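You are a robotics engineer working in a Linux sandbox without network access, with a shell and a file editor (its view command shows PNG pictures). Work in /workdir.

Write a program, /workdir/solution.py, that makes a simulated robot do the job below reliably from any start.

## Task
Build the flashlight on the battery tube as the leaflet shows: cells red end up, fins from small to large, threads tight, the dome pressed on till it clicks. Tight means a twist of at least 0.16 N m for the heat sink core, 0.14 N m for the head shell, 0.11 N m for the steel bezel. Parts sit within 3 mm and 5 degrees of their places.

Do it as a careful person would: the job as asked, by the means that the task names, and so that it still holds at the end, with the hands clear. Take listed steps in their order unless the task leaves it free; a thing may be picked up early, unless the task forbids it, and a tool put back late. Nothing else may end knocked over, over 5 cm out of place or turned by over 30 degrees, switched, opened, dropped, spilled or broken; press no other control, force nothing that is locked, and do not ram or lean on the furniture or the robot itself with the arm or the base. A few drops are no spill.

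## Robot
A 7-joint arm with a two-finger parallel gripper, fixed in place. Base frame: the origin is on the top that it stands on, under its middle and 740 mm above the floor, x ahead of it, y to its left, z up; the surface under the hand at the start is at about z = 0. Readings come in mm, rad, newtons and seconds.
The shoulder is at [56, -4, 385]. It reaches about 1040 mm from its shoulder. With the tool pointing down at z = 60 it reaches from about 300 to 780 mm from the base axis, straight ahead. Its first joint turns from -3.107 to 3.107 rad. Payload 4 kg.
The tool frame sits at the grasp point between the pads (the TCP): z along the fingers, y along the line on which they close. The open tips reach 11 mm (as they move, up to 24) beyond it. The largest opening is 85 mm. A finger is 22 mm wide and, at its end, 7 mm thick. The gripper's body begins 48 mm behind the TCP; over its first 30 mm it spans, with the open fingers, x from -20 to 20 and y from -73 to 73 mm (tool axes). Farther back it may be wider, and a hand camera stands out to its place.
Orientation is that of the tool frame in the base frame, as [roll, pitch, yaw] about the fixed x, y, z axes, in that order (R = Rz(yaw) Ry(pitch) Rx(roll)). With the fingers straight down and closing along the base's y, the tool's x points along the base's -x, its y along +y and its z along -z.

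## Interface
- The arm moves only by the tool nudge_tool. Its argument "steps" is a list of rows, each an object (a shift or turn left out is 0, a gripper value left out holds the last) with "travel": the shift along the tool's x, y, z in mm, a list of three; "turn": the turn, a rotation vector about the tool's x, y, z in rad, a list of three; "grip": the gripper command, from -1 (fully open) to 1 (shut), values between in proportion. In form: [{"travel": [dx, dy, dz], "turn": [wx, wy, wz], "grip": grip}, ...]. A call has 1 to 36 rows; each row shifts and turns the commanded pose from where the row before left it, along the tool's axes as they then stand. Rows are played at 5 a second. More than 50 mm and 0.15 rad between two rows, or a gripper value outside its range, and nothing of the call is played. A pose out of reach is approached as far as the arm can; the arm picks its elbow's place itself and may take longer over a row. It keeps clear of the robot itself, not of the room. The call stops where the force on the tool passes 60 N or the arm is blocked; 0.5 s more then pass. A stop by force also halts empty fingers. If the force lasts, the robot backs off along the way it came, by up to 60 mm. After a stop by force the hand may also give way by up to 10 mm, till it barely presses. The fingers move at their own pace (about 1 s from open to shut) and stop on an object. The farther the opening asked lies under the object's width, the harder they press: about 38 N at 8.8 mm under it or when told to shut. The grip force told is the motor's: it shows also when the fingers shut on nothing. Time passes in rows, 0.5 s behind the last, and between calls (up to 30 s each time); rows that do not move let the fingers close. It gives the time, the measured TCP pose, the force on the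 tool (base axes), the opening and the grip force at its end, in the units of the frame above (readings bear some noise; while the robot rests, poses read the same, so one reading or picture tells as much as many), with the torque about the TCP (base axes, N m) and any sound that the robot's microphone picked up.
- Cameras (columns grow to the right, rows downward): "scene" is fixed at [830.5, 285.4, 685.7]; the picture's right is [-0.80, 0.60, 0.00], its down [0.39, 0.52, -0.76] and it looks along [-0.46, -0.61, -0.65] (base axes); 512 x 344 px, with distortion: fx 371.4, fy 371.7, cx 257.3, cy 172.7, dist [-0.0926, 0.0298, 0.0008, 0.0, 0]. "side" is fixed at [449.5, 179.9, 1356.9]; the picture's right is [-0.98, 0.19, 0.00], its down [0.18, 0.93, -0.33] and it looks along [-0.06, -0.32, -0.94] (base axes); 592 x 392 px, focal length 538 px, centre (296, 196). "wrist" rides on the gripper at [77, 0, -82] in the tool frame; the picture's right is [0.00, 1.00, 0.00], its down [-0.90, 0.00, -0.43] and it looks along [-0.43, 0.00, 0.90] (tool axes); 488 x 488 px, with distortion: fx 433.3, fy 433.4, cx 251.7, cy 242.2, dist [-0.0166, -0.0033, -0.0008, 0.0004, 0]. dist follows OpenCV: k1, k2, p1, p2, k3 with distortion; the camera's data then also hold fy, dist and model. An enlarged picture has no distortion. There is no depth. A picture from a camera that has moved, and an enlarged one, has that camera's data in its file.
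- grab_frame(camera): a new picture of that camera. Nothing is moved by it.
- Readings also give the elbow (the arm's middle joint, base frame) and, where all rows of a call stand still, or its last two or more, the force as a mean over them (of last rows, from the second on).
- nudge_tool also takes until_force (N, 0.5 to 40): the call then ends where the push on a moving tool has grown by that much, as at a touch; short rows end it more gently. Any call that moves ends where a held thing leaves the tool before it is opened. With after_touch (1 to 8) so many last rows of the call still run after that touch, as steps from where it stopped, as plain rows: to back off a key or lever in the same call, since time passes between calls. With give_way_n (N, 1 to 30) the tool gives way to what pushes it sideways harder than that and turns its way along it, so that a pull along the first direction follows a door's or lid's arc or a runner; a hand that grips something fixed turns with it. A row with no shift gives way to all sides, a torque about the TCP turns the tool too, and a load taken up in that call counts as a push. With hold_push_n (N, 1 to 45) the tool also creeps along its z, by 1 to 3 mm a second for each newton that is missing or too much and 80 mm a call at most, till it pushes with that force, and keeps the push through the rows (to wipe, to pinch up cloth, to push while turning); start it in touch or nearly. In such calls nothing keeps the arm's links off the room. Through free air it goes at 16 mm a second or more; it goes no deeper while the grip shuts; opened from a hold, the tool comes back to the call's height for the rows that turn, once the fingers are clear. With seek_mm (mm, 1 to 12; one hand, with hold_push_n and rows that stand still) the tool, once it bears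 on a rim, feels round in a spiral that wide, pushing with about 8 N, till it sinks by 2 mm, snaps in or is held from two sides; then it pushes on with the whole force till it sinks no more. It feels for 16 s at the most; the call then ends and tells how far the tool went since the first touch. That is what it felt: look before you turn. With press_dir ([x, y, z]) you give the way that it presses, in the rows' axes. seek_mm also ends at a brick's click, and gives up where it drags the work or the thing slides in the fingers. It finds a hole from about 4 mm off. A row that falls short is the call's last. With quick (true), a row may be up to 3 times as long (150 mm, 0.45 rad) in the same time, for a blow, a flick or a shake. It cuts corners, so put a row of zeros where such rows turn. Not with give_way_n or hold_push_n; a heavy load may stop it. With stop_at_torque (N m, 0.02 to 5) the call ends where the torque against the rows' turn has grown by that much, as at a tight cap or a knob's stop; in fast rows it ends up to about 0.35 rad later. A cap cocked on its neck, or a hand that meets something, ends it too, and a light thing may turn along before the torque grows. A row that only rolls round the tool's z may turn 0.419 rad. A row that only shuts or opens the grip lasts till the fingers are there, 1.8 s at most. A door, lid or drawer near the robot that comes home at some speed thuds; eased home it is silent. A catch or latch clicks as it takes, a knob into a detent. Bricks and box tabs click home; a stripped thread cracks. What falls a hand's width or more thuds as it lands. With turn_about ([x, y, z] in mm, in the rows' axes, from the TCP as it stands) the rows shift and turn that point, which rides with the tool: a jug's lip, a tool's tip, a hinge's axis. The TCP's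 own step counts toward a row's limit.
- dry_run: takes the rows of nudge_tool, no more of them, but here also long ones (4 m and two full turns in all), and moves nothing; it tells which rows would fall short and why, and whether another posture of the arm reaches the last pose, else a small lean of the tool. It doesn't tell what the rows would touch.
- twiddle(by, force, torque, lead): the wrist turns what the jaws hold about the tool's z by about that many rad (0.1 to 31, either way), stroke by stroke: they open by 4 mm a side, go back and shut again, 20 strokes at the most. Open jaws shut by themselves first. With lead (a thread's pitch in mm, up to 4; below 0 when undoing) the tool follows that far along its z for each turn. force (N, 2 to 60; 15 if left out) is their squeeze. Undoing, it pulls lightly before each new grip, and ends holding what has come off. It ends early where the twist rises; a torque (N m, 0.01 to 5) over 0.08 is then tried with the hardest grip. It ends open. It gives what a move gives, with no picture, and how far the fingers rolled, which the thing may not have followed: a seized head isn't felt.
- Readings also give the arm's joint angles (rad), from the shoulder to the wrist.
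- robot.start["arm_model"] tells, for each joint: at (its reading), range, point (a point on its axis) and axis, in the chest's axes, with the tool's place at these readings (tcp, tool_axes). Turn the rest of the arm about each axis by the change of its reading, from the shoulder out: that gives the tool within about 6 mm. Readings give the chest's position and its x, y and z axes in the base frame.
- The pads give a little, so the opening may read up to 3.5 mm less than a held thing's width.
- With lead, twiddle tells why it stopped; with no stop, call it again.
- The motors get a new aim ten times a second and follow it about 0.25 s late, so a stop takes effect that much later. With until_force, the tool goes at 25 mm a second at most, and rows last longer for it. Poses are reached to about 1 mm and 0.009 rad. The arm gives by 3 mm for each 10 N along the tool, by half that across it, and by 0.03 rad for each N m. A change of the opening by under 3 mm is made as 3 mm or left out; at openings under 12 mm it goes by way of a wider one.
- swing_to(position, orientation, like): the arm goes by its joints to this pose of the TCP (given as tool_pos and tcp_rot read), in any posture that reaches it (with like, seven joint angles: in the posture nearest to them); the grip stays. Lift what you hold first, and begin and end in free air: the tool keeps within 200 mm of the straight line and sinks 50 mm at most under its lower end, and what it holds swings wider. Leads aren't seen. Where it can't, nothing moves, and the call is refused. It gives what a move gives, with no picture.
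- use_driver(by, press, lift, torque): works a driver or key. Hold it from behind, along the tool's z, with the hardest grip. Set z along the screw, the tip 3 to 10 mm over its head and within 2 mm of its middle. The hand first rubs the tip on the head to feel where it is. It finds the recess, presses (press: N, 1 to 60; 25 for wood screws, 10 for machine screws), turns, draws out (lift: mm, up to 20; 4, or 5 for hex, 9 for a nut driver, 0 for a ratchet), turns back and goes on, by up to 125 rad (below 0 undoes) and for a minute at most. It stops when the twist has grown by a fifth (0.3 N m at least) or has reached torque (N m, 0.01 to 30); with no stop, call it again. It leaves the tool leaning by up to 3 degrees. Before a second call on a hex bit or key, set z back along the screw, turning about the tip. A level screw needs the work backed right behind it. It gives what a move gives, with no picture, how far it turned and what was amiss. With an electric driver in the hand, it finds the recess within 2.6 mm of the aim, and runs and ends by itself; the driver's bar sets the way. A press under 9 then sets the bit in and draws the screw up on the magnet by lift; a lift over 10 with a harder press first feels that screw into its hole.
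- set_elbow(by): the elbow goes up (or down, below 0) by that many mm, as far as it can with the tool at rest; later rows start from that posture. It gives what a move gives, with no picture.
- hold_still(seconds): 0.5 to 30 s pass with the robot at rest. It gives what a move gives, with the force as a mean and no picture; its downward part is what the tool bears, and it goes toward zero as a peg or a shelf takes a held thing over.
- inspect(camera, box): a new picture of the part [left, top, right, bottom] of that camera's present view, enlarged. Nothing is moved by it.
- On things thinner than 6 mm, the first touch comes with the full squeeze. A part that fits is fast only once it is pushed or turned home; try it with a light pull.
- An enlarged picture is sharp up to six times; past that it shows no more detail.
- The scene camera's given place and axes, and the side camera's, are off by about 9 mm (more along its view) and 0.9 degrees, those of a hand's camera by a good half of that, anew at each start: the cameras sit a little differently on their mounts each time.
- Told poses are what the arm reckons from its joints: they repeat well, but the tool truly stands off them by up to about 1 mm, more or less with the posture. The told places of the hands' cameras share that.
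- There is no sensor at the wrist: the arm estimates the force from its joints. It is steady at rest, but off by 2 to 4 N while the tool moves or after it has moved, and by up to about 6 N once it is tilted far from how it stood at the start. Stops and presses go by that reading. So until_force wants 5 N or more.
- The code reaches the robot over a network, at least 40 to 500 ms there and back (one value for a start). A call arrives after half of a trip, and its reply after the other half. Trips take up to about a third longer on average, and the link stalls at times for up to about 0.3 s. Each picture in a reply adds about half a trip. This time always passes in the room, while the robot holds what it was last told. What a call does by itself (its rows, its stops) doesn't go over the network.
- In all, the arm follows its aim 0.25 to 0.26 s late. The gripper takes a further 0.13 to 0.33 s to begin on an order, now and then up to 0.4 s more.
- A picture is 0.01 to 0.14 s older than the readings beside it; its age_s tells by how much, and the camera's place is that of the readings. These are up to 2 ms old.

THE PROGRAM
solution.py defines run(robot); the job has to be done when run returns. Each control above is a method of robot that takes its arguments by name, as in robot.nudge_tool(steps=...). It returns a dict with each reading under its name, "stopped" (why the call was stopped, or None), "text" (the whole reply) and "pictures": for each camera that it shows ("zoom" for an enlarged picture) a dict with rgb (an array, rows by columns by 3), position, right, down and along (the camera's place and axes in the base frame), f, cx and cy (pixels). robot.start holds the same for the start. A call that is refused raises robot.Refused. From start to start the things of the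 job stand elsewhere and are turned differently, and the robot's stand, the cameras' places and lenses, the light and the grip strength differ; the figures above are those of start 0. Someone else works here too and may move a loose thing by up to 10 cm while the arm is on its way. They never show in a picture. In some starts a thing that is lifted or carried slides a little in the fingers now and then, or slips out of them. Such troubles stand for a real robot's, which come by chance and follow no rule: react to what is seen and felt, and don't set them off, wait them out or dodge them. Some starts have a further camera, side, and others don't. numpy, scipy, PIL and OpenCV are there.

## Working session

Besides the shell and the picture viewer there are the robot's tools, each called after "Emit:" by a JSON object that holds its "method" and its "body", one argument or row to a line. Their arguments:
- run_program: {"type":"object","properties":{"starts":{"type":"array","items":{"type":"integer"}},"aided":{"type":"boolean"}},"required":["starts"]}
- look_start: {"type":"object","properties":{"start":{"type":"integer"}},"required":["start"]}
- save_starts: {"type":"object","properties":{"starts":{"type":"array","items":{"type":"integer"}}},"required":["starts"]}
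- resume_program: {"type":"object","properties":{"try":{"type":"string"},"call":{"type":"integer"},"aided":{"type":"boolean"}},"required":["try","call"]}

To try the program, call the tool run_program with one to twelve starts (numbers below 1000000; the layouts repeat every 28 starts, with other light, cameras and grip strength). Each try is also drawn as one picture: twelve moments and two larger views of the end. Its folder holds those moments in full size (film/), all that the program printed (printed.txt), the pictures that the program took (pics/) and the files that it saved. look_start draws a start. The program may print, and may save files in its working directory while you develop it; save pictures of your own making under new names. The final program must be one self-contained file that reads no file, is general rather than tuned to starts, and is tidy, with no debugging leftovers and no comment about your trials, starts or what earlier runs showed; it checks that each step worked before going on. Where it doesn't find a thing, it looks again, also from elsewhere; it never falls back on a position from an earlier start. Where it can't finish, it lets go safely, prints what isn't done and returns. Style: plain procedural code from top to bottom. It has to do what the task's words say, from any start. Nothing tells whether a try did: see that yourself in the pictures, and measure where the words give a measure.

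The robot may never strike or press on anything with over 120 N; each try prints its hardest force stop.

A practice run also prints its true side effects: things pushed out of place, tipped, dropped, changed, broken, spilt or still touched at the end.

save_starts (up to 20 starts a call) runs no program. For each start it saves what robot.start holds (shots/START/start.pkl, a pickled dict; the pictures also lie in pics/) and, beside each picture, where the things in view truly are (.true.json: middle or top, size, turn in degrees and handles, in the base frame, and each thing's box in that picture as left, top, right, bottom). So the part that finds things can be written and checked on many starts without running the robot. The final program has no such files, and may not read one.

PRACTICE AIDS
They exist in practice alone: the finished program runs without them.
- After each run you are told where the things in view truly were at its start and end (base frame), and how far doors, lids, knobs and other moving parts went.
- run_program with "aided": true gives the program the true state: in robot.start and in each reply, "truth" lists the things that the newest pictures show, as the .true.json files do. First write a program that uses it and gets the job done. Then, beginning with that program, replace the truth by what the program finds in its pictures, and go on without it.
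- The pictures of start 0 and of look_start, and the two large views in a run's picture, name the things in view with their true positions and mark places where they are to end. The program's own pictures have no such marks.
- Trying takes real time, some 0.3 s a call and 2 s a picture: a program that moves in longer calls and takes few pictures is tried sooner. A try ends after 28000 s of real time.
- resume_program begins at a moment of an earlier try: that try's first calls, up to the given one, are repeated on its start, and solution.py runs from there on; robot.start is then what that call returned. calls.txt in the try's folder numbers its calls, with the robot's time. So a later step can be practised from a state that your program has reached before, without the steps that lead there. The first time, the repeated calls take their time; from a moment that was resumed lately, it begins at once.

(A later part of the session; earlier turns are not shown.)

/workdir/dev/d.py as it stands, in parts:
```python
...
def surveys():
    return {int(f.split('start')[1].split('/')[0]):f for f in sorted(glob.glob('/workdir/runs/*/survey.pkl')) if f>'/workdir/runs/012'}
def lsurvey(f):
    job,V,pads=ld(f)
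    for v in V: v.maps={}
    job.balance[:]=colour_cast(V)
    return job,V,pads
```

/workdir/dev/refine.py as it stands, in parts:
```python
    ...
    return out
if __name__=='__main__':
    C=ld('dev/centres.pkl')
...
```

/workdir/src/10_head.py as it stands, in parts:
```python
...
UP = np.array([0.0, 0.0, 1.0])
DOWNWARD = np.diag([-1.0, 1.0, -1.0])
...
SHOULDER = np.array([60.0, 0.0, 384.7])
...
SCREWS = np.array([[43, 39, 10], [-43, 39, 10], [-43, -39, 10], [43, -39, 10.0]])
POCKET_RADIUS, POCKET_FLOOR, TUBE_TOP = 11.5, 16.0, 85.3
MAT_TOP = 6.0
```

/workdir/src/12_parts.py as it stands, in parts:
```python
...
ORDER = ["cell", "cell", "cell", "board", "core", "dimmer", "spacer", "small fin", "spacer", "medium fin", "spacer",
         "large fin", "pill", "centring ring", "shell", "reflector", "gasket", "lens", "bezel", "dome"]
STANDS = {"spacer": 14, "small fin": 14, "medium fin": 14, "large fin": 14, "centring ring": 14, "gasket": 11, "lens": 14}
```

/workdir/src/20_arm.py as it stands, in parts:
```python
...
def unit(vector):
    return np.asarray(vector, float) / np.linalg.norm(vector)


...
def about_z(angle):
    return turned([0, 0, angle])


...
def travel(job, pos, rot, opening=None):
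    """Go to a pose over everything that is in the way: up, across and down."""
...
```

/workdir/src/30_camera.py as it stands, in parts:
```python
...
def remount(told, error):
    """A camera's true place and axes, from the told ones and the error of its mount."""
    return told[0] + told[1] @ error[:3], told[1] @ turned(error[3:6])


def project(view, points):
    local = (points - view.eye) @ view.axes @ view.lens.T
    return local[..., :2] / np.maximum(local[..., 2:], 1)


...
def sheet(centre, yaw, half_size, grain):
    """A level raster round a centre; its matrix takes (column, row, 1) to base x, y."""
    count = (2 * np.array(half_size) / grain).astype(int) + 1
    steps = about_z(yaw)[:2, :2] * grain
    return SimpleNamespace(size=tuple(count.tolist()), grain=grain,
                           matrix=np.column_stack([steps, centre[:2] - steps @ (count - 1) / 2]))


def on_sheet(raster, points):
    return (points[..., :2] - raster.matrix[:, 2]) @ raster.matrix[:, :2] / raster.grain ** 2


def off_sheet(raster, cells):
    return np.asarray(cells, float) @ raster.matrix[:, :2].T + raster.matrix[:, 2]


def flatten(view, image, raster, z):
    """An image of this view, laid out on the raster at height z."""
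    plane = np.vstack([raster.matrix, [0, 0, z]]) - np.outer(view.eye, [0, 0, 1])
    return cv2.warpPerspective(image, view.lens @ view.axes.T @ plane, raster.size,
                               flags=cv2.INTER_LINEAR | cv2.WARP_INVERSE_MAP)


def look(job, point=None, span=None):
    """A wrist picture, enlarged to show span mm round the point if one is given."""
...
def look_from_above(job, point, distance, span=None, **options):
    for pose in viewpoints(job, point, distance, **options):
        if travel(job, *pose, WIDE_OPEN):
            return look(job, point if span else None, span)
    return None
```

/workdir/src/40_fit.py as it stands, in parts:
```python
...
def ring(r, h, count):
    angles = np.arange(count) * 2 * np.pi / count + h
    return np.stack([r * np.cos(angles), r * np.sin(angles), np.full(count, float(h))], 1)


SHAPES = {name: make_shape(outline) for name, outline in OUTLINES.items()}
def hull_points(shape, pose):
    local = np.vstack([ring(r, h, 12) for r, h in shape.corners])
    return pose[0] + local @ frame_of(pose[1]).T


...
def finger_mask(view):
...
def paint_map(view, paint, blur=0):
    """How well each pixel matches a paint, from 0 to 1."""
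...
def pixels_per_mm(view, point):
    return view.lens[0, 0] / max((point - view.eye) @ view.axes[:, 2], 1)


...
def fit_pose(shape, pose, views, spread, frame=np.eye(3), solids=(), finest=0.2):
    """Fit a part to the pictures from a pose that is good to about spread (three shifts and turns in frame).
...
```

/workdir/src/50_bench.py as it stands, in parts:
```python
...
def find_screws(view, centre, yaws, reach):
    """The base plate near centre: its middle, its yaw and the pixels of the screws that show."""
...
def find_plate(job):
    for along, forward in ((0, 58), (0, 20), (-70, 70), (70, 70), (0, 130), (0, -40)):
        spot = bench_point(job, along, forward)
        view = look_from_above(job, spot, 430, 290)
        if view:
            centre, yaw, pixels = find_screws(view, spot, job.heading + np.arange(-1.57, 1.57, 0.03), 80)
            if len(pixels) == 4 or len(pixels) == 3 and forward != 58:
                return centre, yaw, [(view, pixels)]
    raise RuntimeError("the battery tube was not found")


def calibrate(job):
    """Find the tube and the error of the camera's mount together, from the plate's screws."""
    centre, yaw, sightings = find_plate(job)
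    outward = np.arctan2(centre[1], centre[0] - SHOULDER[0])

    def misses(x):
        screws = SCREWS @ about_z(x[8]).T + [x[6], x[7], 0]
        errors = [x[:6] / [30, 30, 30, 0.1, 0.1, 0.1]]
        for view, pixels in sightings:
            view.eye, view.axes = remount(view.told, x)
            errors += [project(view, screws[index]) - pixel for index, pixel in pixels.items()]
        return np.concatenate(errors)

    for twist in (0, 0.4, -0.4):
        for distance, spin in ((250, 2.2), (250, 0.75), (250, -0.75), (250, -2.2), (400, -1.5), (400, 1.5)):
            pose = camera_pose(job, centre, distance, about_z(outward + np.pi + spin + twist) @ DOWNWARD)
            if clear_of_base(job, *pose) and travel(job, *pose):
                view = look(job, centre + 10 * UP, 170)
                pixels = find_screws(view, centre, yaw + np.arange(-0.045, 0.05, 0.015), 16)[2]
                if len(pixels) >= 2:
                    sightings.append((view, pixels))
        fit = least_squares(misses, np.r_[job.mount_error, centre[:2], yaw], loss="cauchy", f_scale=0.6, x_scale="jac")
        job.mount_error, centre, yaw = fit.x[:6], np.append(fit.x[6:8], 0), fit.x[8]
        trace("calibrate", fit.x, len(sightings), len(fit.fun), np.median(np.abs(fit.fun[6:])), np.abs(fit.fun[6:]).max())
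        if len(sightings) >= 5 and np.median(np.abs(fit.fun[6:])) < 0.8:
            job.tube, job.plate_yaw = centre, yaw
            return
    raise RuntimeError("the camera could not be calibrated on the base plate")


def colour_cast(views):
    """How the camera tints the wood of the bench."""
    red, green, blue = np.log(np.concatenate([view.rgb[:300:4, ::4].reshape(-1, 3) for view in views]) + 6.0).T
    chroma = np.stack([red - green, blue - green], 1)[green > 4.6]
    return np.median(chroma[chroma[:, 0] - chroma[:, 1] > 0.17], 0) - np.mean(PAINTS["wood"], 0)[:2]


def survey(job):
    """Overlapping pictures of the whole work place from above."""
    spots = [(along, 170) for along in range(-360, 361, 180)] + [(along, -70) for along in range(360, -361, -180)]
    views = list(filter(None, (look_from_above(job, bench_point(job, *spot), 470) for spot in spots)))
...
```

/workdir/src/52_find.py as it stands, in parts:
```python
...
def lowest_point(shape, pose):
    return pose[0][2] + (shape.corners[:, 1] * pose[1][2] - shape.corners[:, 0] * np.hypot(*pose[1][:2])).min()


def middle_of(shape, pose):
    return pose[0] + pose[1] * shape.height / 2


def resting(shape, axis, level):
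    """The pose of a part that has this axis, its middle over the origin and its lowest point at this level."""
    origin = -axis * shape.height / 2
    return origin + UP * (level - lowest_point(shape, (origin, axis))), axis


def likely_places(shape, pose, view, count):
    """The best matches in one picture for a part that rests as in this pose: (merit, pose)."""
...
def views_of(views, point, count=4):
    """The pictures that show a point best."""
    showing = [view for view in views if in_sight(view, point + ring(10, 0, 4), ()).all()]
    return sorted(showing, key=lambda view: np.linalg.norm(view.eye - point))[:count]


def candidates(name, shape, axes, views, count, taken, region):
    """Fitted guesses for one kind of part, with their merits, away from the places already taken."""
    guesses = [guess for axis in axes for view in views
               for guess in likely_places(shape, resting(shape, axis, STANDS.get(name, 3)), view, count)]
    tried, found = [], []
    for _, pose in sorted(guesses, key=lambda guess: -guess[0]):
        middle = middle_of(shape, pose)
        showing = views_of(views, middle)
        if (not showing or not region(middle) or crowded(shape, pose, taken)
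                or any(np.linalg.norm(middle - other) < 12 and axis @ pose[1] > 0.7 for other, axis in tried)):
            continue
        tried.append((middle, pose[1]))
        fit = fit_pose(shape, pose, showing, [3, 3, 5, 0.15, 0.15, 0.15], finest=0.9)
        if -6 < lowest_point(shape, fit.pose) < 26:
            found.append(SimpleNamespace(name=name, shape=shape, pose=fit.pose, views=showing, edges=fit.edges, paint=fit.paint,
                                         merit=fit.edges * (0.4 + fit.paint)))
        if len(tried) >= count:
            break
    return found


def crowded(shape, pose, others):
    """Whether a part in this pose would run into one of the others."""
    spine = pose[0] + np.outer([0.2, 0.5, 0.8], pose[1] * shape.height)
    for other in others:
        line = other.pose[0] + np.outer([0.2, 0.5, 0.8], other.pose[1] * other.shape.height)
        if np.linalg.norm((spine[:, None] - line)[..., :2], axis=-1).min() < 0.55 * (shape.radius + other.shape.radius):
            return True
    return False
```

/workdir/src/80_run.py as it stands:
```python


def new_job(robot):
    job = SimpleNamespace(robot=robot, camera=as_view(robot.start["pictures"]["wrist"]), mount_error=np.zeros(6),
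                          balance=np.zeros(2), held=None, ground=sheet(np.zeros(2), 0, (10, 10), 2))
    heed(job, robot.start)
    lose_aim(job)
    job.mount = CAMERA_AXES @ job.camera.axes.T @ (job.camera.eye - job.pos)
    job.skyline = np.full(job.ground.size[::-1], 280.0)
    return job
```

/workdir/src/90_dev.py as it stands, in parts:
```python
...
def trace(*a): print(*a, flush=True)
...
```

```bash
cd /workdir; python3 - <<'E'
s=open('src/50_bench.py').read()
a=s.index("def calibrate(job)"); b=s.index("def colour_cast")
s=s[:a]+'''def calibrate(job):
    """Find the tube and the error of the camera's mount together, from the plate's screws.

    The hand rolls at two heights over the tube and looks once from either side. The arm stands a little
    off its readings in each posture, so each has an offset of its own, counted from the lowest one.
    """
    centre, yaw, view, pixels = find_plate(job)
    sightings, offsets = [(4, view, pixels)], np.zeros(12)
    outward = about_z(np.arctan2(centre[1], centre[0] - SHOULDER[0]) + np.pi)
    stations = ([(1, (0, 0, 280), spin) for spin in (2.2, 0.75, -0.75, -2.2)]
                + [(0, (0, 0, 128), spin) for spin in (-2.2, -0.75, 0.75, 2.2)]
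                + [(2, (0, 120, 260), 1.2), (3, (0, -120, 260), 0.6)])

    def misses(x):
        screws = SCREWS @ about_z(x[8]).T + [x[6], x[7], 0]
        errors = [x[:6] / [30, 30, 30, 0.1, 0.1, 0.1], x[9:] * 0.6]
        for posture, view, pixels in sightings:
            view.eye, view.axes = remount(view.told, x)
            view.eye = view.eye + np.r_[0, 0, 0, x[9:]].reshape(-1, 3)[posture]
            errors += [project(view, screws[index]) - pixel for index, pixel in pixels.items()]
        return np.concatenate(errors)

    for twist in (0, 0.4, -0.4):
        for posture, place, spin in stations:
            if travel(job, centre + outward @ place, outward @ about_z(spin + twist) @ DOWNWARD):
                view = look(job, centre + 10 * UP, 165)
                pixels = find_screws(view, centre, yaw + np.arange(-0.045, 0.05, 0.015), 16)[2]
                if len(pixels) >= 2:
                    sightings.append((posture, view, pixels))
        fit = least_squares(misses, np.r_[job.mount_error, centre[:2], yaw, offsets], x_scale="jac", loss="soft_l1")
        fit = least_squares(misses, fit.x, x_scale="jac", loss="cauchy", f_scale=0.6)
        job.mount_error, centre, yaw, offsets = fit.x[:6], np.append(fit.x[6:8], 0), fit.x[8], fit.x[9:]
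        trace("calibrate", fit.x, len(sightings), len(fit.fun), np.median(np.abs(fit.fun[18:])), np.abs(fit.fun[18:]).max())
        if len(sightings) >= 8 and np.median(np.abs(fit.fun[18:])) < 0.8:
            job.tube, job.plate_yaw = centre, yaw
            return
    raise RuntimeError("the camera could not be calibrated on the base plate")


def find_pockets(job):
    """The middles of the three cell pockets, from the gold pads at the bottom of the tube."""
    floor = job.tube + POCKET_FLOOR * UP
    for distance in (300, 360, 420):
        view = look_from_above(job, floor, distance, 70)
        if view:
            pads = np.concatenate([ring(r, 0, 120) for r in (9, 11.5, 14)])
            column, row = np.clip(project(view, floor + pads).round().astype(int), 0, len(view.rgb) - 1).T
            wave = np.mean(paint_map(view, "yellow")[row, column] * np.exp(3j * np.arctan2(pads[:, 1], pads[:, 0])))
            trace("pockets", abs(wave), np.angle(wave) / 3, job.plate_yaw)
            if abs(wave) > 0.1:
                return [floor + about_z((np.angle(wave) + 2 * np.pi * k) / 3) @ [POCKET_RADIUS, 0, 0] for k in range(3)]
    raise RuntimeError("the cell pockets were not seen")


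'''+s[b:]
s=s.replace("return centre, yaw, [(view, pixels)]","return centre, yaw, view, pixels")
open('src/50_bench.py','w').write(s)

s=open('src/52_find.py').read()
a=s.index("def candidates("); b=s.index("def crowded(")
s=s[:a]+'''def bare_around(view, shape, pose):
    """How much of a narrow band round the part shows the bare bench or a mat."""
    outline = cv2.convexHull(project(view, hull_points(shape, pose)).astype(np.float32))[:, 0]
    spokes = outline - outline.mean(0)
    band = outline + spokes / np.linalg.norm(spokes, axis=1, keepdims=True) * 4 * pixels_per_mm(view, pose[0])
    return cv2.remap(np.maximum(paint_map(view, "wood"), paint_map(view, "mat")), band[None], None, cv2.INTER_LINEAR).mean()


def candidates(name, shape, axes, views, count, taken, region):
    """Fitted guesses for one kind of part, with their merits, away from the things that are known."""
    guesses = [guess for axis in axes for view in views
               for guess in likely_places(shape, resting(shape, axis, STANDS.get(name, 3)), view, count)]
    tried, found = [], []
    for _, pose in sorted(guesses, key=lambda guess: -guess[0]):
        middle = middle_of(shape, pose)
        showing = views_of(views, middle)
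        if (not showing or not region(middle) or crowded(shape, pose, taken)
                or any(np.linalg.norm(middle - other) < 12 and axis @ pose[1] > 0.7 for other, axis in tried)):
            continue
        tried.append((middle, pose[1]))
        fit = fit_pose(shape, pose, showing, [3, 3, 5, 0.15, 0.15, 0.15], finest=0.9)
        bare = np.mean([bare_around(view, shape, fit.pose) for view in showing])
        if -6 < lowest_point(shape, fit.pose) < 26:
            found.append(SimpleNamespace(name=name, shape=shape, pose=fit.pose, views=showing, scores=(fit.edges, fit.paint, bare),
                                         merit=fit.edges * min(0.15 + fit.paint, 0.8) * min(0.2 + bare, 0.9)))
        if len(tried) >= count:
            break
    return found


def take_stock(job, views, names, region=lambda point: True, fallen=False):
    """Find these parts in the pictures and add them to the job's list; the most telling kinds come first."""
    lying = [about_z(heading) @ unit([1, 0, -0.08]) for heading in np.arange(16) * np.pi / 8]
    for group in SEARCH_ORDER:
        found = []
        for name in (name for name in group if name in names):
            shapes = [SHAPES[name]] * (name != "lens" or fallen) + [SHAPES["lens on stand"]] * (name == "lens")
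            for shape in shapes:
                for axes in [[UP]] + [lying] * (name in ("cell", "core") or fallen and shape.height > 20):
                    found += candidates(name, shape, axes, views, names.count(name) + 3, job.loose + job.built[:1], region)
        names = list(names)
        for item in sorted(found, key=lambda item: -item.merit):
            if item.name in names and item.merit > 0.07 and not crowded(item.shape, item.pose, job.loose):
                names.remove(item.name)
                job.loose.append(item)
    return names


'''+s[b:]
open('src/52_find.py','w').write(s)
s=open('src/12_parts.py').read()
s+='''SEARCH_ORDER = [("board", "dimmer", "gasket", "small fin", "medium fin", "large fin", "spacer"),
                ("cell", "pill", "core", "shell", "bezel", "dome"), ("centring ring", "reflector"), ("lens",)]
'''
open('src/12_parts.py','w').write(s)
s=open('src/45_room.py').read()
s+='''

def map_bench(job, views):
    """Height maps of the bench: job.floor holds the mats and the plate, job.clutter whatever else stands out."""
    def votes(images, z):
        hits = sum(flatten(view, image * (1 - finger_mask(view)), job.ground, z) for view, image in zip(views, images))
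        return hits, sum(flatten(view, np.float32(1 - finger_mask(view)), job.ground, z) for view in views)

    mats = [paint_map(view, "mat") for view in views]
    hits, seen = votes(mats, MAT_TOP)
    mask = cv2.morphologyEx(np.uint8(hits > 0.5 * seen + 0.1), cv2.MORPH_OPEN, np.ones((3, 3)))
    job.floor = np.zeros(mask.shape, np.float32)
    for rim in cv2.findContours(mask, cv2.RETR_EXTERNAL, cv2.CHAIN_APPROX_SIMPLE)[0]:
        if cv2.contourArea(rim) * job.ground.grain ** 2 > 15000:
            cv2.fillConvexPoly(job.floor, cv2.boxPoints(cv2.minAreaRect(rim)).round().astype(np.int32), MAT_TOP)
    raise_to(job, job.floor, job.tube + SCREWS * [1.19, 1.21, 1] @ about_z(job.plate_yaw).T)
    raise_to(job, job.floor, job.tube + ring(39, 24, 24))
    raise_to(job, job.floor, PEDESTAL)

    bare = [np.maximum(mat, paint_map(view, "wood")) for view, mat in zip(views, mats)]
    job.clutter, standing = np.zeros_like(job.floor), True
    for z in (4, 15, 30, 45, 60, 80):
        hits, seen = votes(bare, z)
        standing = cv2.morphologyEx(np.uint8(standing & (hits < 0.6)), cv2.MORPH_OPEN, np.ones((3, 3))) > 0
        job.clutter[standing] = z + 12
    for row in range(job.ground.size[1] // 2 - 40, -1, -1):
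        leaning = standing[row] & standing[row + 1]
        job.clutter[row, leaning] = np.minimum(job.clutter[row + 1, leaning] + 2.5 * job.ground.grain, 320)
    for item in job.loose:
        raise_to(job, job.clutter, hull_points(item.shape, item.pose) * [1, 1, 0], 6, erase=True)


def raise_to(job, heights, points, margin=0, erase=False):
    """Raise a height map to the top of these points all over their outline; or clear it there."""
    outline = cv2.convexHull(on_sheet(job.ground, points).round().astype(np.int32))
    mask = cv2.fillConvexPoly(np.zeros(heights.shape, np.uint8), outline, 1)
    if margin:
        cv2.polylines(mask, [outline], True, 1, int(2 * margin / job.ground.grain))
    heights[mask > 0] = 0 if erase else np.maximum(heights[mask > 0], points[:, 2].max())


def widened(job, heights, margin):
    size = 2 * int(margin / job.ground.grain) + 1
    return cv2.dilate(heights, cv2.getStructuringElement(cv2.MORPH_ELLIPSE, (size, size)))


def known_heights(job, without=None):
    """The floor with the robot's own column and all the known parts but one."""
    heights = job.floor.copy()
    raise_to(job, heights, SHOULDER + ring(60, 60, 16))
    for item in job.loose + job.built:
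        if item is not without and item is not job.held:
            raise_to(job, heights, hull_points(item.shape, item.pose))
    return heights


def update_skyline(job):
    job.skyline = widened(job, np.maximum(known_heights(job), job.clutter), 12)
'''
open('src/45_room.py','w').write(s)
s=open('src/10_head.py').read()
s+="PEDESTAL = np.array([[x, y, 25.0] for x in (-115, 125) for y in (-115, 115)])\n"
open('src/10_head.py','w').write(s)
s=open('src/80_run.py').read()
s=s.replace("held=None,","held=None, loose=[], built=[],")
open('src/80_run.py','w').write(s)
E
dev/build.sh; cat > dev/stock.py <<'E'
from d import *
def show(job,V,out,k=1.0):
    R=job.ground; acc=np.zeros((*R.size[::-1],3),np.float32); best=np.full(R.size[::-1],1e9); R=sheet(job.middle,job.heading,(600,330),1.2/k)
    acc=np.zeros((*R.size[::-1],3),np.uint8); best=np.full(R.size[::-1],1e9); G=off_sheet(R,np.stack(np.meshgrid(np.arange(R.size[0]),np.arange(R.size[1])),-1))
    for v in V:
        d=np.linalg.norm(G-v.eye[:2],axis=-1); ok=(flatten(v,np.float32(1-finger_mask(v)),R,10)>0.99)&(d<best); best[ok]=d[ok]; acc[ok]=flatten(v,v.rgb,R,10)[ok]
    acc=acc[::-1].copy(); P=lambda p:(on_sheet(R,p)*[1,-1]+[0,R.size[1]-1]).astype(np.int32)
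    for it in job.loose:
        cv2.polylines(acc,[cv2.convexHull(P(hull_points(it.shape,it.pose)))],True,(255,0,255),1)
        cv2.putText(acc,f'{it.name[:7]} {it.merit:.2f}',tuple(map(int,P(it.pose[0])+[-30,-24])),0,0.42,(0,0,0),1,cv2.LINE_AA)
    cv2.imwrite(out,acc[...,::-1]); return acc
if __name__=='__main__':
  for s in map(int,sys.argv[1:]):
    job,V,pads=lsurvey(surveys()[s]); t0=time.time()
    job.loose=[]; job.held=None; job.built=[SimpleNamespace(shape=SHAPES['tube'],pose=(job.tube,UP))]
    left=take_stock(job,V,ORDER); map_bench(job,V); print(s,left,round(time.time()-t0),[(i.name[:6],np.round(i.scores,2).tolist()) for i in job.loose if i.merit<0.22])
    show(job,V,f'/tmp/s{s}.png'); h=np.maximum(known_heights(job),job.clutter)
    cv2.imwrite(f'/tmp/h{s}.png',cv2.resize(cv2.applyColorMap(np.uint8(np.sqrt(np.minimum(h,320)/320)*255),cv2.COLORMAP_JET)[::-1][45:-45,60:-60],(1001,551)))
E
(dev/py dev/stock.py 4 10 14 20 > /tmp/o1 &  dev/py dev/stock.py 17 19 8 23 > /tmp/o2; wait); cat /tmp/o1 /tmp/o2; python3 -c "
import cv2,numpy as np
r=lambda n:cv2.imread(f'/tmp/{n}.png')
cv2.imwrite('dev/a.png',np.vstack([np.hstack([r(a),r(b)]) for a,b in (('s4','h4'),('s17','s19'),('s10','s20'))]))"
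```

```text
972 solution.pyTraceback (most recent call last):
  File "/workdir/dev/stock.py", line 16, in <module>
    left=take_stock(job,V,ORDER); map_bench(job,V); print(s,left,round(time.time()-t0),[(i.name[:6],np.round(i.scores,2).tolist()) for i in job.loose if i.merit<0.22])
  File "/workdir/solution.py", line 930, in take_stock
    found += candidates(name, shape, axes, views, names.count(name) + 3, job.loose + job.built[:1], region)
             ~~~~~~~~~~^^^^^^^^^^^^^^^^^^^^^^^^^^^^^^^^^^^^^^^^^^^^^^^^^^^^^^^^^^^^^^^^^^^^^^^^^^^^^^^^^^^^
  File "/workdir/solution.py", line 912, in candidates
    bare = np.mean([bare_around(view, shape, fit.pose) for view in showing])
                    ~~~~~~~~~~~^^^^^^^^^^^^^^^^^^^^^^^
  File "/workdir/solution.py", line 896, in bare_around
    return cv2.remap(np.maximum(paint_map(view, "wood"), paint_map(view, "mat")), band[None], None, cv2.INTER_LINEAR).mean()
           ~~~~~~~~~^^^^^^^^^^^^^^^^^^^^^^^^^^^^^^^^^^^^^^^^^^^^^^^^^^^^^^^^^^^^^^^^^^^^^^^^^^^^^^^^^^^^^^^^^^^^^^^^^
cv2.error: OpenCV(4.12.0) /io/opencv/modules/imgproc/src/imgwarp.cpp:1821: error: (-215:Assertion failed) ((map1.type() == CV_32FC2 || map1.type() == CV_16SC2) && map2.empty()) || (map1.type() == CV_32FC1 && map2.type() == CV_32FC1) in function 'remap'

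Traceback (most recent call last):
  File "/workdir/dev/stock.py", line 16, in <module>
    left=take_stock(job,V,ORDER); map_bench(job,V); print(s,left,round(time.time()-t0),[(i.name[:6],np.round(i.scores,2).tolist()) for i in job.loose if i.merit<0.22])
  File "/workdir/solution.py", line 930, in take_stock
    found += candidates(name, shape, axes, views, names.count(name) + 3, job.loose + job.built[:1], region)
             ~~~~~~~~~~^^^^^^^^^^^^^^^^^^^^^^^^^^^^^^^^^^^^^^^^^^^^^^^^^^^^^^^^^^^^^^^^^^^^^^^^^^^^^^^^^^^^
  File "/workdir/solution.py", line 912, in candidates
    bare = np.mean([bare_around(view, shape, fit.pose) for view in showing])
                    ~~~~~~~~~~~^^^^^^^^^^^^^^^^^^^^^^^
  File "/workdir/solution.py", line 896, in bare_around
    return cv2.remap(np.maximum(paint_map(view, "wood"), paint_map(view, "mat")), band[None], None, cv2.INTER_LINEAR).mean()
           ~~~~~~~~~^^^^^^^^^^^^^^^^^^^^^^^^^^^^^^^^^^^^^^^^^^^^^^^^^^^^^^^^^^^^^^^^^^^^^^^^^^^^^^^^^^^^^^^^^^^^^^^^^
cv2.error: OpenCV(4.12.0) /io/opencv/modules/imgproc/src/imgwarp.cpp:1821: error: (-215:Assertion failed) ((map1.type() == CV_32FC2 || map1.type() == CV_16SC2) && map2.empty()) || (map1.type() == CV_32FC1 && map2.type() == CV_32FC1) in function 'remap'

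[ WARN:0@0.006] global loadsave.cpp:275 findDecoder imread_('/tmp/s4.png'): can't open/read file: check file path/integrity
[ WARN:0@0.007] global loadsave.cpp:275 findDecoder imread_('/tmp/h4.png'): can't open/read file: check file path/integrity
[ WARN:0@0.007] global loadsave.cpp:275 findDecoder imread_('/tmp/s17.png'): can't open/read file: check file path/integrity
[ WARN:0@0.007] global loadsave.cpp:275 findDecoder imread_('/tmp/s19.png'): can't open/read file: check file path/integrity
[ WARN:0@0.007] global loadsave.cpp:275 findDecoder imread_('/tmp/s10.png'): can't open/read file: check file path/integrity
[ WARN:0@0.007] global loadsave.cpp:275 findDecoder imread_('/tmp/s20.png'): can't open/read file: check file path/integrity
Traceback (most recent call last):
  File "<string>", line 4, in <module>
    cv2.imwrite('dev/a.png',np.vstack([np.hstack([r(a),r(b)]) for a,b in (('s4','h4'),('s17','s19'),('s10','s20'))]))
    ~~~~~~~~~~~^^^^^^^^^^^^^^^^^^^^^^^^^^^^^^^^^^^^^^^^^^^^^^^^^^^^^^^^^^^^^^^^^^^^^^^^^^^^^^^^^^^^^^^^^^^^^^^^^^^^^^
cv2.error: OpenCV(4.12.0) :-1: error: (-5:Bad argument) in function 'imwrite'
> Overload resolution failed:
>  - img data type = object is not supported
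>  - Expected Ptr<cv::UMat> for argument 'img'
```

View /workdir/dev/a.png

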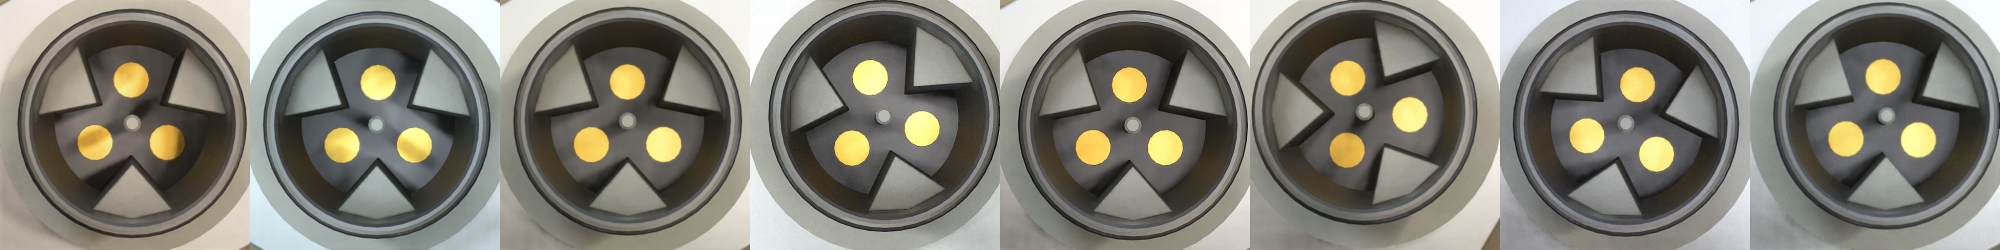

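```bash
cd /workdir; wc -l src/*.py; cat src/10_head.py src/12_parts.py src/20_arm.py
```

```text
   31 src/10_head.py
   54 src/12_parts.py
  167 src/20_arm.py
   99 src/30_camera.py
  224 src/40_fit.py
  102 src/45_room.py
  145 src/50_bench.py
  124 src/52_find.py
   10 src/80_run.py
   16 src/90_dev.py
  972 total
"""Build the finned flashlight on its battery tube.

The wrist camera is first calibrated on the screws of the tube's base plate, then the bench is
surveyed. Every part is a solid of revolution, so one outline per part serves to find it, to measure
it in the fingers and to check its seat. Units are mm, rad and N; a part's pose is the middle of its
underside and its axis, a tool pose is the TCP and a rotation matrix.
"""
from types import SimpleNamespace

import cv2
import numpy as np
from scipy.optimize import least_squares
from scipy.spatial.transform import Rotation

UP = np.array([0.0, 0.0, 1.0])
DOWNWARD = np.diag([-1.0, 1.0, -1.0])

# The arm and its hand.
SHOULDER = np.array([60.0, 0.0, 384.7])
UPPER_ARM, FOREARM, HAND = 420.8, 314.3, 309.5
JOINT_LOW = np.array([-3.05, -2.19, -3.05, 0.04, -3.05, -2.04, -3.05])
JOINT_HIGH = np.array([3.05, 2.19, 3.05, 2.53, 3.05, 2.04, 3.05])
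CAMERA_AXES = Rotation.from_euler("zy", [90, -25.5], degrees=True).as_matrix()
WIDE_OPEN = 85.0
TIP_REACH = ([0, 10, 21, 32.5, 42.3, 53.2, 64.4, 74.5, 85], [23.8, 24.2, 24.1, 23.3, 22.2, 20.5, 17.8, 15, 11])

# The tube on its base plate; heights are over the bench.
SCREWS = np.array([[43, 39, 10], [-43, 39, 10], [-43, -39, 10], [43, -39, 10.0]])
POCKET_RADIUS, POCKET_FLOOR, TUBE_TOP = 11.5, 16.0, 85.3
MAT_TOP = 6.0
PEDESTAL = np.array([[x, y, 25.0] for x in (-115, 125) for y in (-115, 115)])

# Colours as log(red / green), log(blue / green) and log(brightness / the bench's): low and high limits.
PAINTS = {
    "wood": ((0.03, -0.37, -1.1), (0.17, -0.12, 0.6)),
    "mat": ((-0.5, 0.04, -1.6), (-0.2, 0.22, 0.3)),
    "yellow": ((-0.05, -2.5, -1.3), (0.45, -0.38, 0.9)),
    "red": ((0.34, -0.55, -1.5), (2.0, 0.2, 0.6)),
    "copper": ((0.19, -0.7, -1.3), (0.8, -0.14, 0.9)),
    "green": ((-1.8, -1.5, -1.6), (-0.13, -0.12, 0.6)),
    "blue": ((-1.4, 0.28, -1.8), (-0.2, 1.4, 0.4)),
    "white": ((-0.13, -0.13, -0.25), (0.07, 0.08, 1.0)),
    "grey": ((-0.22, -0.12, -1.0), (0.07, 0.11, 0.4)),
    "metal": ((-0.2, -0.15, -1.0), (0.12, 0.15, 1.2)),
    "black": ((-0.26, -0.15, -4.0), (0.15, 0.3, -0.5)),
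}

# Outlines as (radius, height, paint of the face that follows), from the underside outward, up and back.
# A paint that ends in "~" marks a corner that shows no edge.
OUTLINES = {
    "tube": [(0, 10, "~"), (25.3, 10, "black~"), (25.3, 76.2, ""), (23.8, 76.6, "metal"), (23.7, 84, ""), (23, 85, ""),
             (21.9, 85, ""), (21.7, 16, "~"), (0, 16, "")],
    "cell": [(0, 0, ""), (9.2, 0.2, "yellow"), (9.2, 53.1, "red"), (9.2, 58.8, "yellow"), (9.2, 64.3, "yellow"),
             (7.6, 65, "red"), (3.4, 65, ""), (0, 65, "")],
    "board": [(0, 0, ""), (20.6, 0, ""), (20.6, 2, "~"), (20.3, 2.2, "yellow"), (18, 2.2, "green"), (9.6, 2.2, "~"),
              (9.6, 12.5, "black"), (3, 12.5, "~"), (2.7, 14, "yellow"), (0, 14, "")],
    "core": [(0, 9.2, ""), (24.1, 9.2, "black"), (24, 0, "black"), (26.9, 0, "black"), (26.9, 13, "black"), (17, 13, ""),
             (17, 64, ""), (16.5, 64.5, "metal~"), (16.5, 70, ""), (15.5, 71, ""), (13.4, 71, ""), (13.4, 63, ""), (0, 63, "")],
    "dimmer": [(17.6, 0.5, "blue"), (25.7, 0, "blue"), (25.8, 9, "blue"), (24.8, 10, "blue"), (18.4, 10, "blue"), (17.6, 9, "blue")],
    "spacer": [(17.7, 0, "black"), (22, 0.6, "black"), (22, 4.3, "black"), (21.4, 5, "black~"), (18.2, 5, "~"), (17.6, 4.3, "black")],
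    "small fin": [(17.5, 0.9, "copper~"), (23.4, 0, ""), (23.4, 7.8, "copper"), (18.4, 8, ""), (17.5, 7.1, "")],
    "medium fin": [(17.5, 0.9, "copper~"), (26.1, 0, ""), (26.1, 7.8, "copper"), (18.4, 8, ""), (17.5, 7.1, "")],
    "large fin": [(17.5, 0.9, "copper~"), (28.9, 0, ""), (28.9, 7.8, "copper"), (18.4, 8, ""), (17.5, 7.1, "")],
    "pill": [(0, 0, "yellow"), (13, 0.7, "yellow"), (13, 9.3, ""), (11.5, 11, "white"), (2.4, 11, "~"), (1.6, 14, "yellow~"),
             (0, 14.5, "")],
    "centring ring": [(4, 0, "white~"), (8, 0.6, "grey"), (8, 4.1, ""), (7.2, 5, "white"), (4.8, 5, ""), (3.9, 4.1, "")],
    "shell": [(17.3, 0.7, "black"), (23.6, 0.5, "black"), (23.6, 8, "black~"), (28.7, 22, "black~"), (28.6, 30, "black"),
              (26.6, 30, "metal"), (26.6, 37.2, ""), (25.5, 38.2, ""), (24.6, 38, "black"), (24.6, 24, "black~"), (17.3, 9, "black~")],
    "reflector": [(8.7, 0.6, ""), (12, 0.3, ""), (23.9, 20.2, ""), (23.8, 32.3, ""), (22.6, 32.3, ""), (8.7, 5.3, "")],
    "gasket": [(21.4, 3.3, "green~"), (24.4, 3, "green~"), (24.4, 0, "green~"), (26.2, 0, "green"), (26.2, 7.8, "green"),
               (24.4, 7.5, "green"), (24.6, 4.5, "green"), (21.4, 4.7, "")],
    "lens": [(0, 0, ""), (23.4, 0, ""), (23.6, 5.8, ""), (13, 9.6, "~"), (0, 11, "")],
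    "lens on stand": [(0, 0, ""), (23.4, 0, "~"), (23.6, 5.8, ""), (17.9, 2.8, "grey"), (0, 2.8, "")],
    "bezel": [(27, 0.3, "metal"), (29.6, 0.3, ""), (29.6, 27.9, ""), (27.6, 30, "metal"), (22.2, 30, ""), (21.4, 29.1, ""),
              (21.4, 24.3, ""), (27, 24.3, "~")],
    "dome": [(0, 0, "white"), (21.5, 0.5, "grey"), (21.5, 4, "~"), (24, 4, "grey"), (23.9, 23.5, "white~"), (22.5, 27.2, "white~"),
             (19.8, 29.9, "white~"), (15, 31.3, "white~"), (0, 32, "")],
}

# The parts in the leaflet's order.
ORDER = ["cell", "cell", "cell", "board", "core", "dimmer", "spacer", "small fin", "spacer", "medium fin", "spacer",
         "large fin", "pill", "centring ring", "shell", "reflector", "gasket", "lens", "bezel", "dome"]
STANDS = {"spacer": 14, "small fin": 14, "medium fin": 14, "large fin": 14, "centring ring": 14, "gasket": 11, "lens": 14}
SEARCH_ORDER = [("board", "dimmer", "gasket", "small fin", "medium fin", "large fin", "spacer"),
                ("cell", "pill", "core", "shell", "bezel", "dome"), ("centring ring", "reflector"), ("lens",)]


# ---------------------------------------------------------------- geometry

def unit(vector):
    return np.asarray(vector, float) / np.linalg.norm(vector)


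def turned(rotation_vector):
    return Rotation.from_rotvec(rotation_vector).as_matrix()


def about_y(angle):
    return turned([0, angle, 0])


def about_z(angle):
    return turned([0, 0, angle])


def angle_between(a, b):
    return float(np.arccos(np.clip(np.dot(a, b), -1, 1)))


def frame_of(axis):
    """The rotation that takes the vertical to this axis by the shortest way."""
    hinge = np.cross(UP, axis)
    if np.linalg.norm(hinge) < 1e-9:
        return np.eye(3) if axis[2] > 0 else DOWNWARD
    return turned(unit(hinge) * angle_between(UP, axis))


def tip_reach(opening):
    return float(np.interp(opening, *TIP_REACH))


def joints_for(pos, rot, margin=0.05):
    """Joint angles for a tool pose with the elbow straight up, or None if it is out of reach."""
    wrist = pos - HAND * rot[:, 2] - SHOULDER
    cosine = (wrist @ wrist - UPPER_ARM ** 2 - FOREARM ** 2) / (2 * UPPER_ARM * FOREARM)
    if cosine > 0.975:
        return None
    q1, q4 = np.arctan2(wrist[1], wrist[0]), np.arccos(max(cosine, -1))
    q2 = np.arctan2(np.hypot(*wrist[:2]), wrist[2]) - np.arctan2(FOREARM * np.sin(q4), UPPER_ARM + FOREARM * np.cos(q4))
    rest = (about_z(q1) @ about_y(q2 + q4)).T @ rot @ np.diag([-1, -1, 1])
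    side = 1 if rest[0, 2] >= 0 else -1
    q5 = -np.arctan2(side * rest[1, 2], side * rest[0, 2])
    q6 = side * np.arccos(np.clip(rest[2, 2], -1, 1))
    q7 = -np.arctan2(side * rest[2, 1], -side * rest[2, 0])
    joints = np.array([q1, q2, 0, q4, q5, q6, q7])
    return joints if np.all(joints > JOINT_LOW + margin) and np.all(joints < JOINT_HIGH - margin) else None


def pose_for(joints):
    upper = about_z(joints[0]) @ about_y(joints[1])
    fore = upper @ about_z(-joints[2]) @ about_y(joints[3])
    rot = fore @ about_z(-joints[4]) @ about_y(joints[5]) @ about_z(-joints[6]) @ np.diag([-1, -1, 1])
    return SHOULDER + UPPER_ARM * upper[:, 2] + FOREARM * fore[:, 2] + HAND * rot[:, 2], rot


# ---------------------------------------------------------------- moving the arm

def heed(job, reply):
    """Take over the readings of a reply."""
    job.pos = np.array(reply["tool_pos"])
    job.rot = Rotation.from_euler("xyz", reply["tcp_rot"]).as_matrix()
    job.joints = np.array(reply["joint angles"])
    job.opening = reply["gripper_width"]
    return reply


def lose_aim(job):
    """After a stop the commanded pose is known only roughly, from where the tool stands."""
    job.aim, job.aim_known = (job.pos, job.rot), False


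def grip_value(opening):
    return float(np.clip(1 - 2 * opening / WIDE_OPEN, -1, 1))


def between(start, end, step=45.0, turn=0.14):
    """Poses on the straight way from start (left out) to end."""
    spin = Rotation.from_matrix(start[1].T @ end[1]).as_rotvec()
    count = int(max(1, np.ceil(np.linalg.norm(end[0] - start[0]) / step), np.ceil(np.linalg.norm(spin) / turn)))
    return [(start[0] + (end[0] - start[0]) * share, start[1] @ turned(spin * share))
            for share in np.arange(1, count + 1) / count]


def follow(job, poses, opening=None, **options):
    """Run through the poses, one row each, till the end or a stop."""
    for first in range(0, len(poses), 36):
        rows = []
        for pos, rot in poses[first:first + 36]:
            rows.append({"travel": (job.aim[1].T @ (pos - job.aim[0])).round(4).tolist(),
                         "turn": Rotation.from_matrix(job.aim[1].T @ rot).as_rotvec().round(6).tolist()})
            job.aim = (pos, rot)
        if opening is not None:
            rows[0]["grip"] = grip_value(opening)
        reply = heed(job, job.robot.nudge_tool(steps=rows, **options))
        if reply["stopped"] or np.linalg.norm(job.pos - job.aim[0]) > 15:
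            lose_aim(job)
            break
    return reply


def shift(job, offset, step=45.0, **options):
    return follow(job, between(job.aim, (job.aim[0] + offset, job.aim[1]), step), **options)


def set_jaws(job, opening):
    return heed(job, job.robot.nudge_tool(steps=[{"grip": grip_value(opening)}]))


def swing(job, pos, rot):
    """Go to a pose by the joints; this also makes the commanded pose known again."""
    joints = joints_for(pos, rot, 0)
    job.refused = True
    if joints is None:
        return False
    try:
        reply = heed(job, job.robot.swing_to(position=pos.tolist(), like=joints.tolist(),
                                             orientation=Rotation.from_matrix(rot).as_euler("xyz").tolist()))
    except job.robot.Refused:
        return False
    job.aim, job.aim_known, job.refused = (pos, rot), True, False
    if reply["stopped"]:
        lose_aim(job)
    return job.aim_known


def joint_way(start, goal, count):
    return [pose_for(start + (goal - start) * share) for share in np.linspace(0, 1, count)]


def lifts_for(job, pos, rot):
    """How far to rise here and at the goal so that a swing between the two passes over everything."""
    ends = [{lift: joints_for(p + lift * UP, r, 0) for lift in range(0, 331, 30)} for p, r in (job.aim, (pos, rot))]
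    ends[0] = {lift: joints for lift, joints in ends[0].items() if joints is not None} or {0: job.joints}
    best = (-np.inf, 0, 0)
    for rise, fall in sorted(((a, b) for a in ends[0] for b in ends[1] if ends[1][b] is not None), key=sum):
        start, goal = ends[0][rise], ends[1][fall]
        room = headroom(job, joint_way(start, goal, int(np.abs(goal - start).max() / 0.06) + 2), best[0])
        best = max(best, (room, rise, fall))
        if room > 20:
            break
    return best[1:]


def travel(job, pos, rot, opening=None):
    """Go to a pose over everything that is in the way: up, across and down."""
    if joints_for(pos, rot, 0) is None:
        return False
    if opening is not None and abs(opening - job.opening) > 3:
        set_jaws(job, opening)
    rise, fall = lifts_for(job, pos, rot)
    if rise:
        shift(job, rise * UP)
    if not swing(job, pos + fall * UP, rot):
        if not job.refused:
            return False
        way = [job.aim]
        for pose in joint_way(job.joints, joints_for(pos + fall * UP, rot, 0), 12)[1:-1] + [(pos + fall * UP, rot)]:
            way += between(way[-1], pose)
        follow(job, way[1:])
    if fall and np.linalg.norm(job.pos - pos - fall * UP) < 15:
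        shift(job, -fall * UP)
    return np.linalg.norm(job.pos - pos) < 15
```

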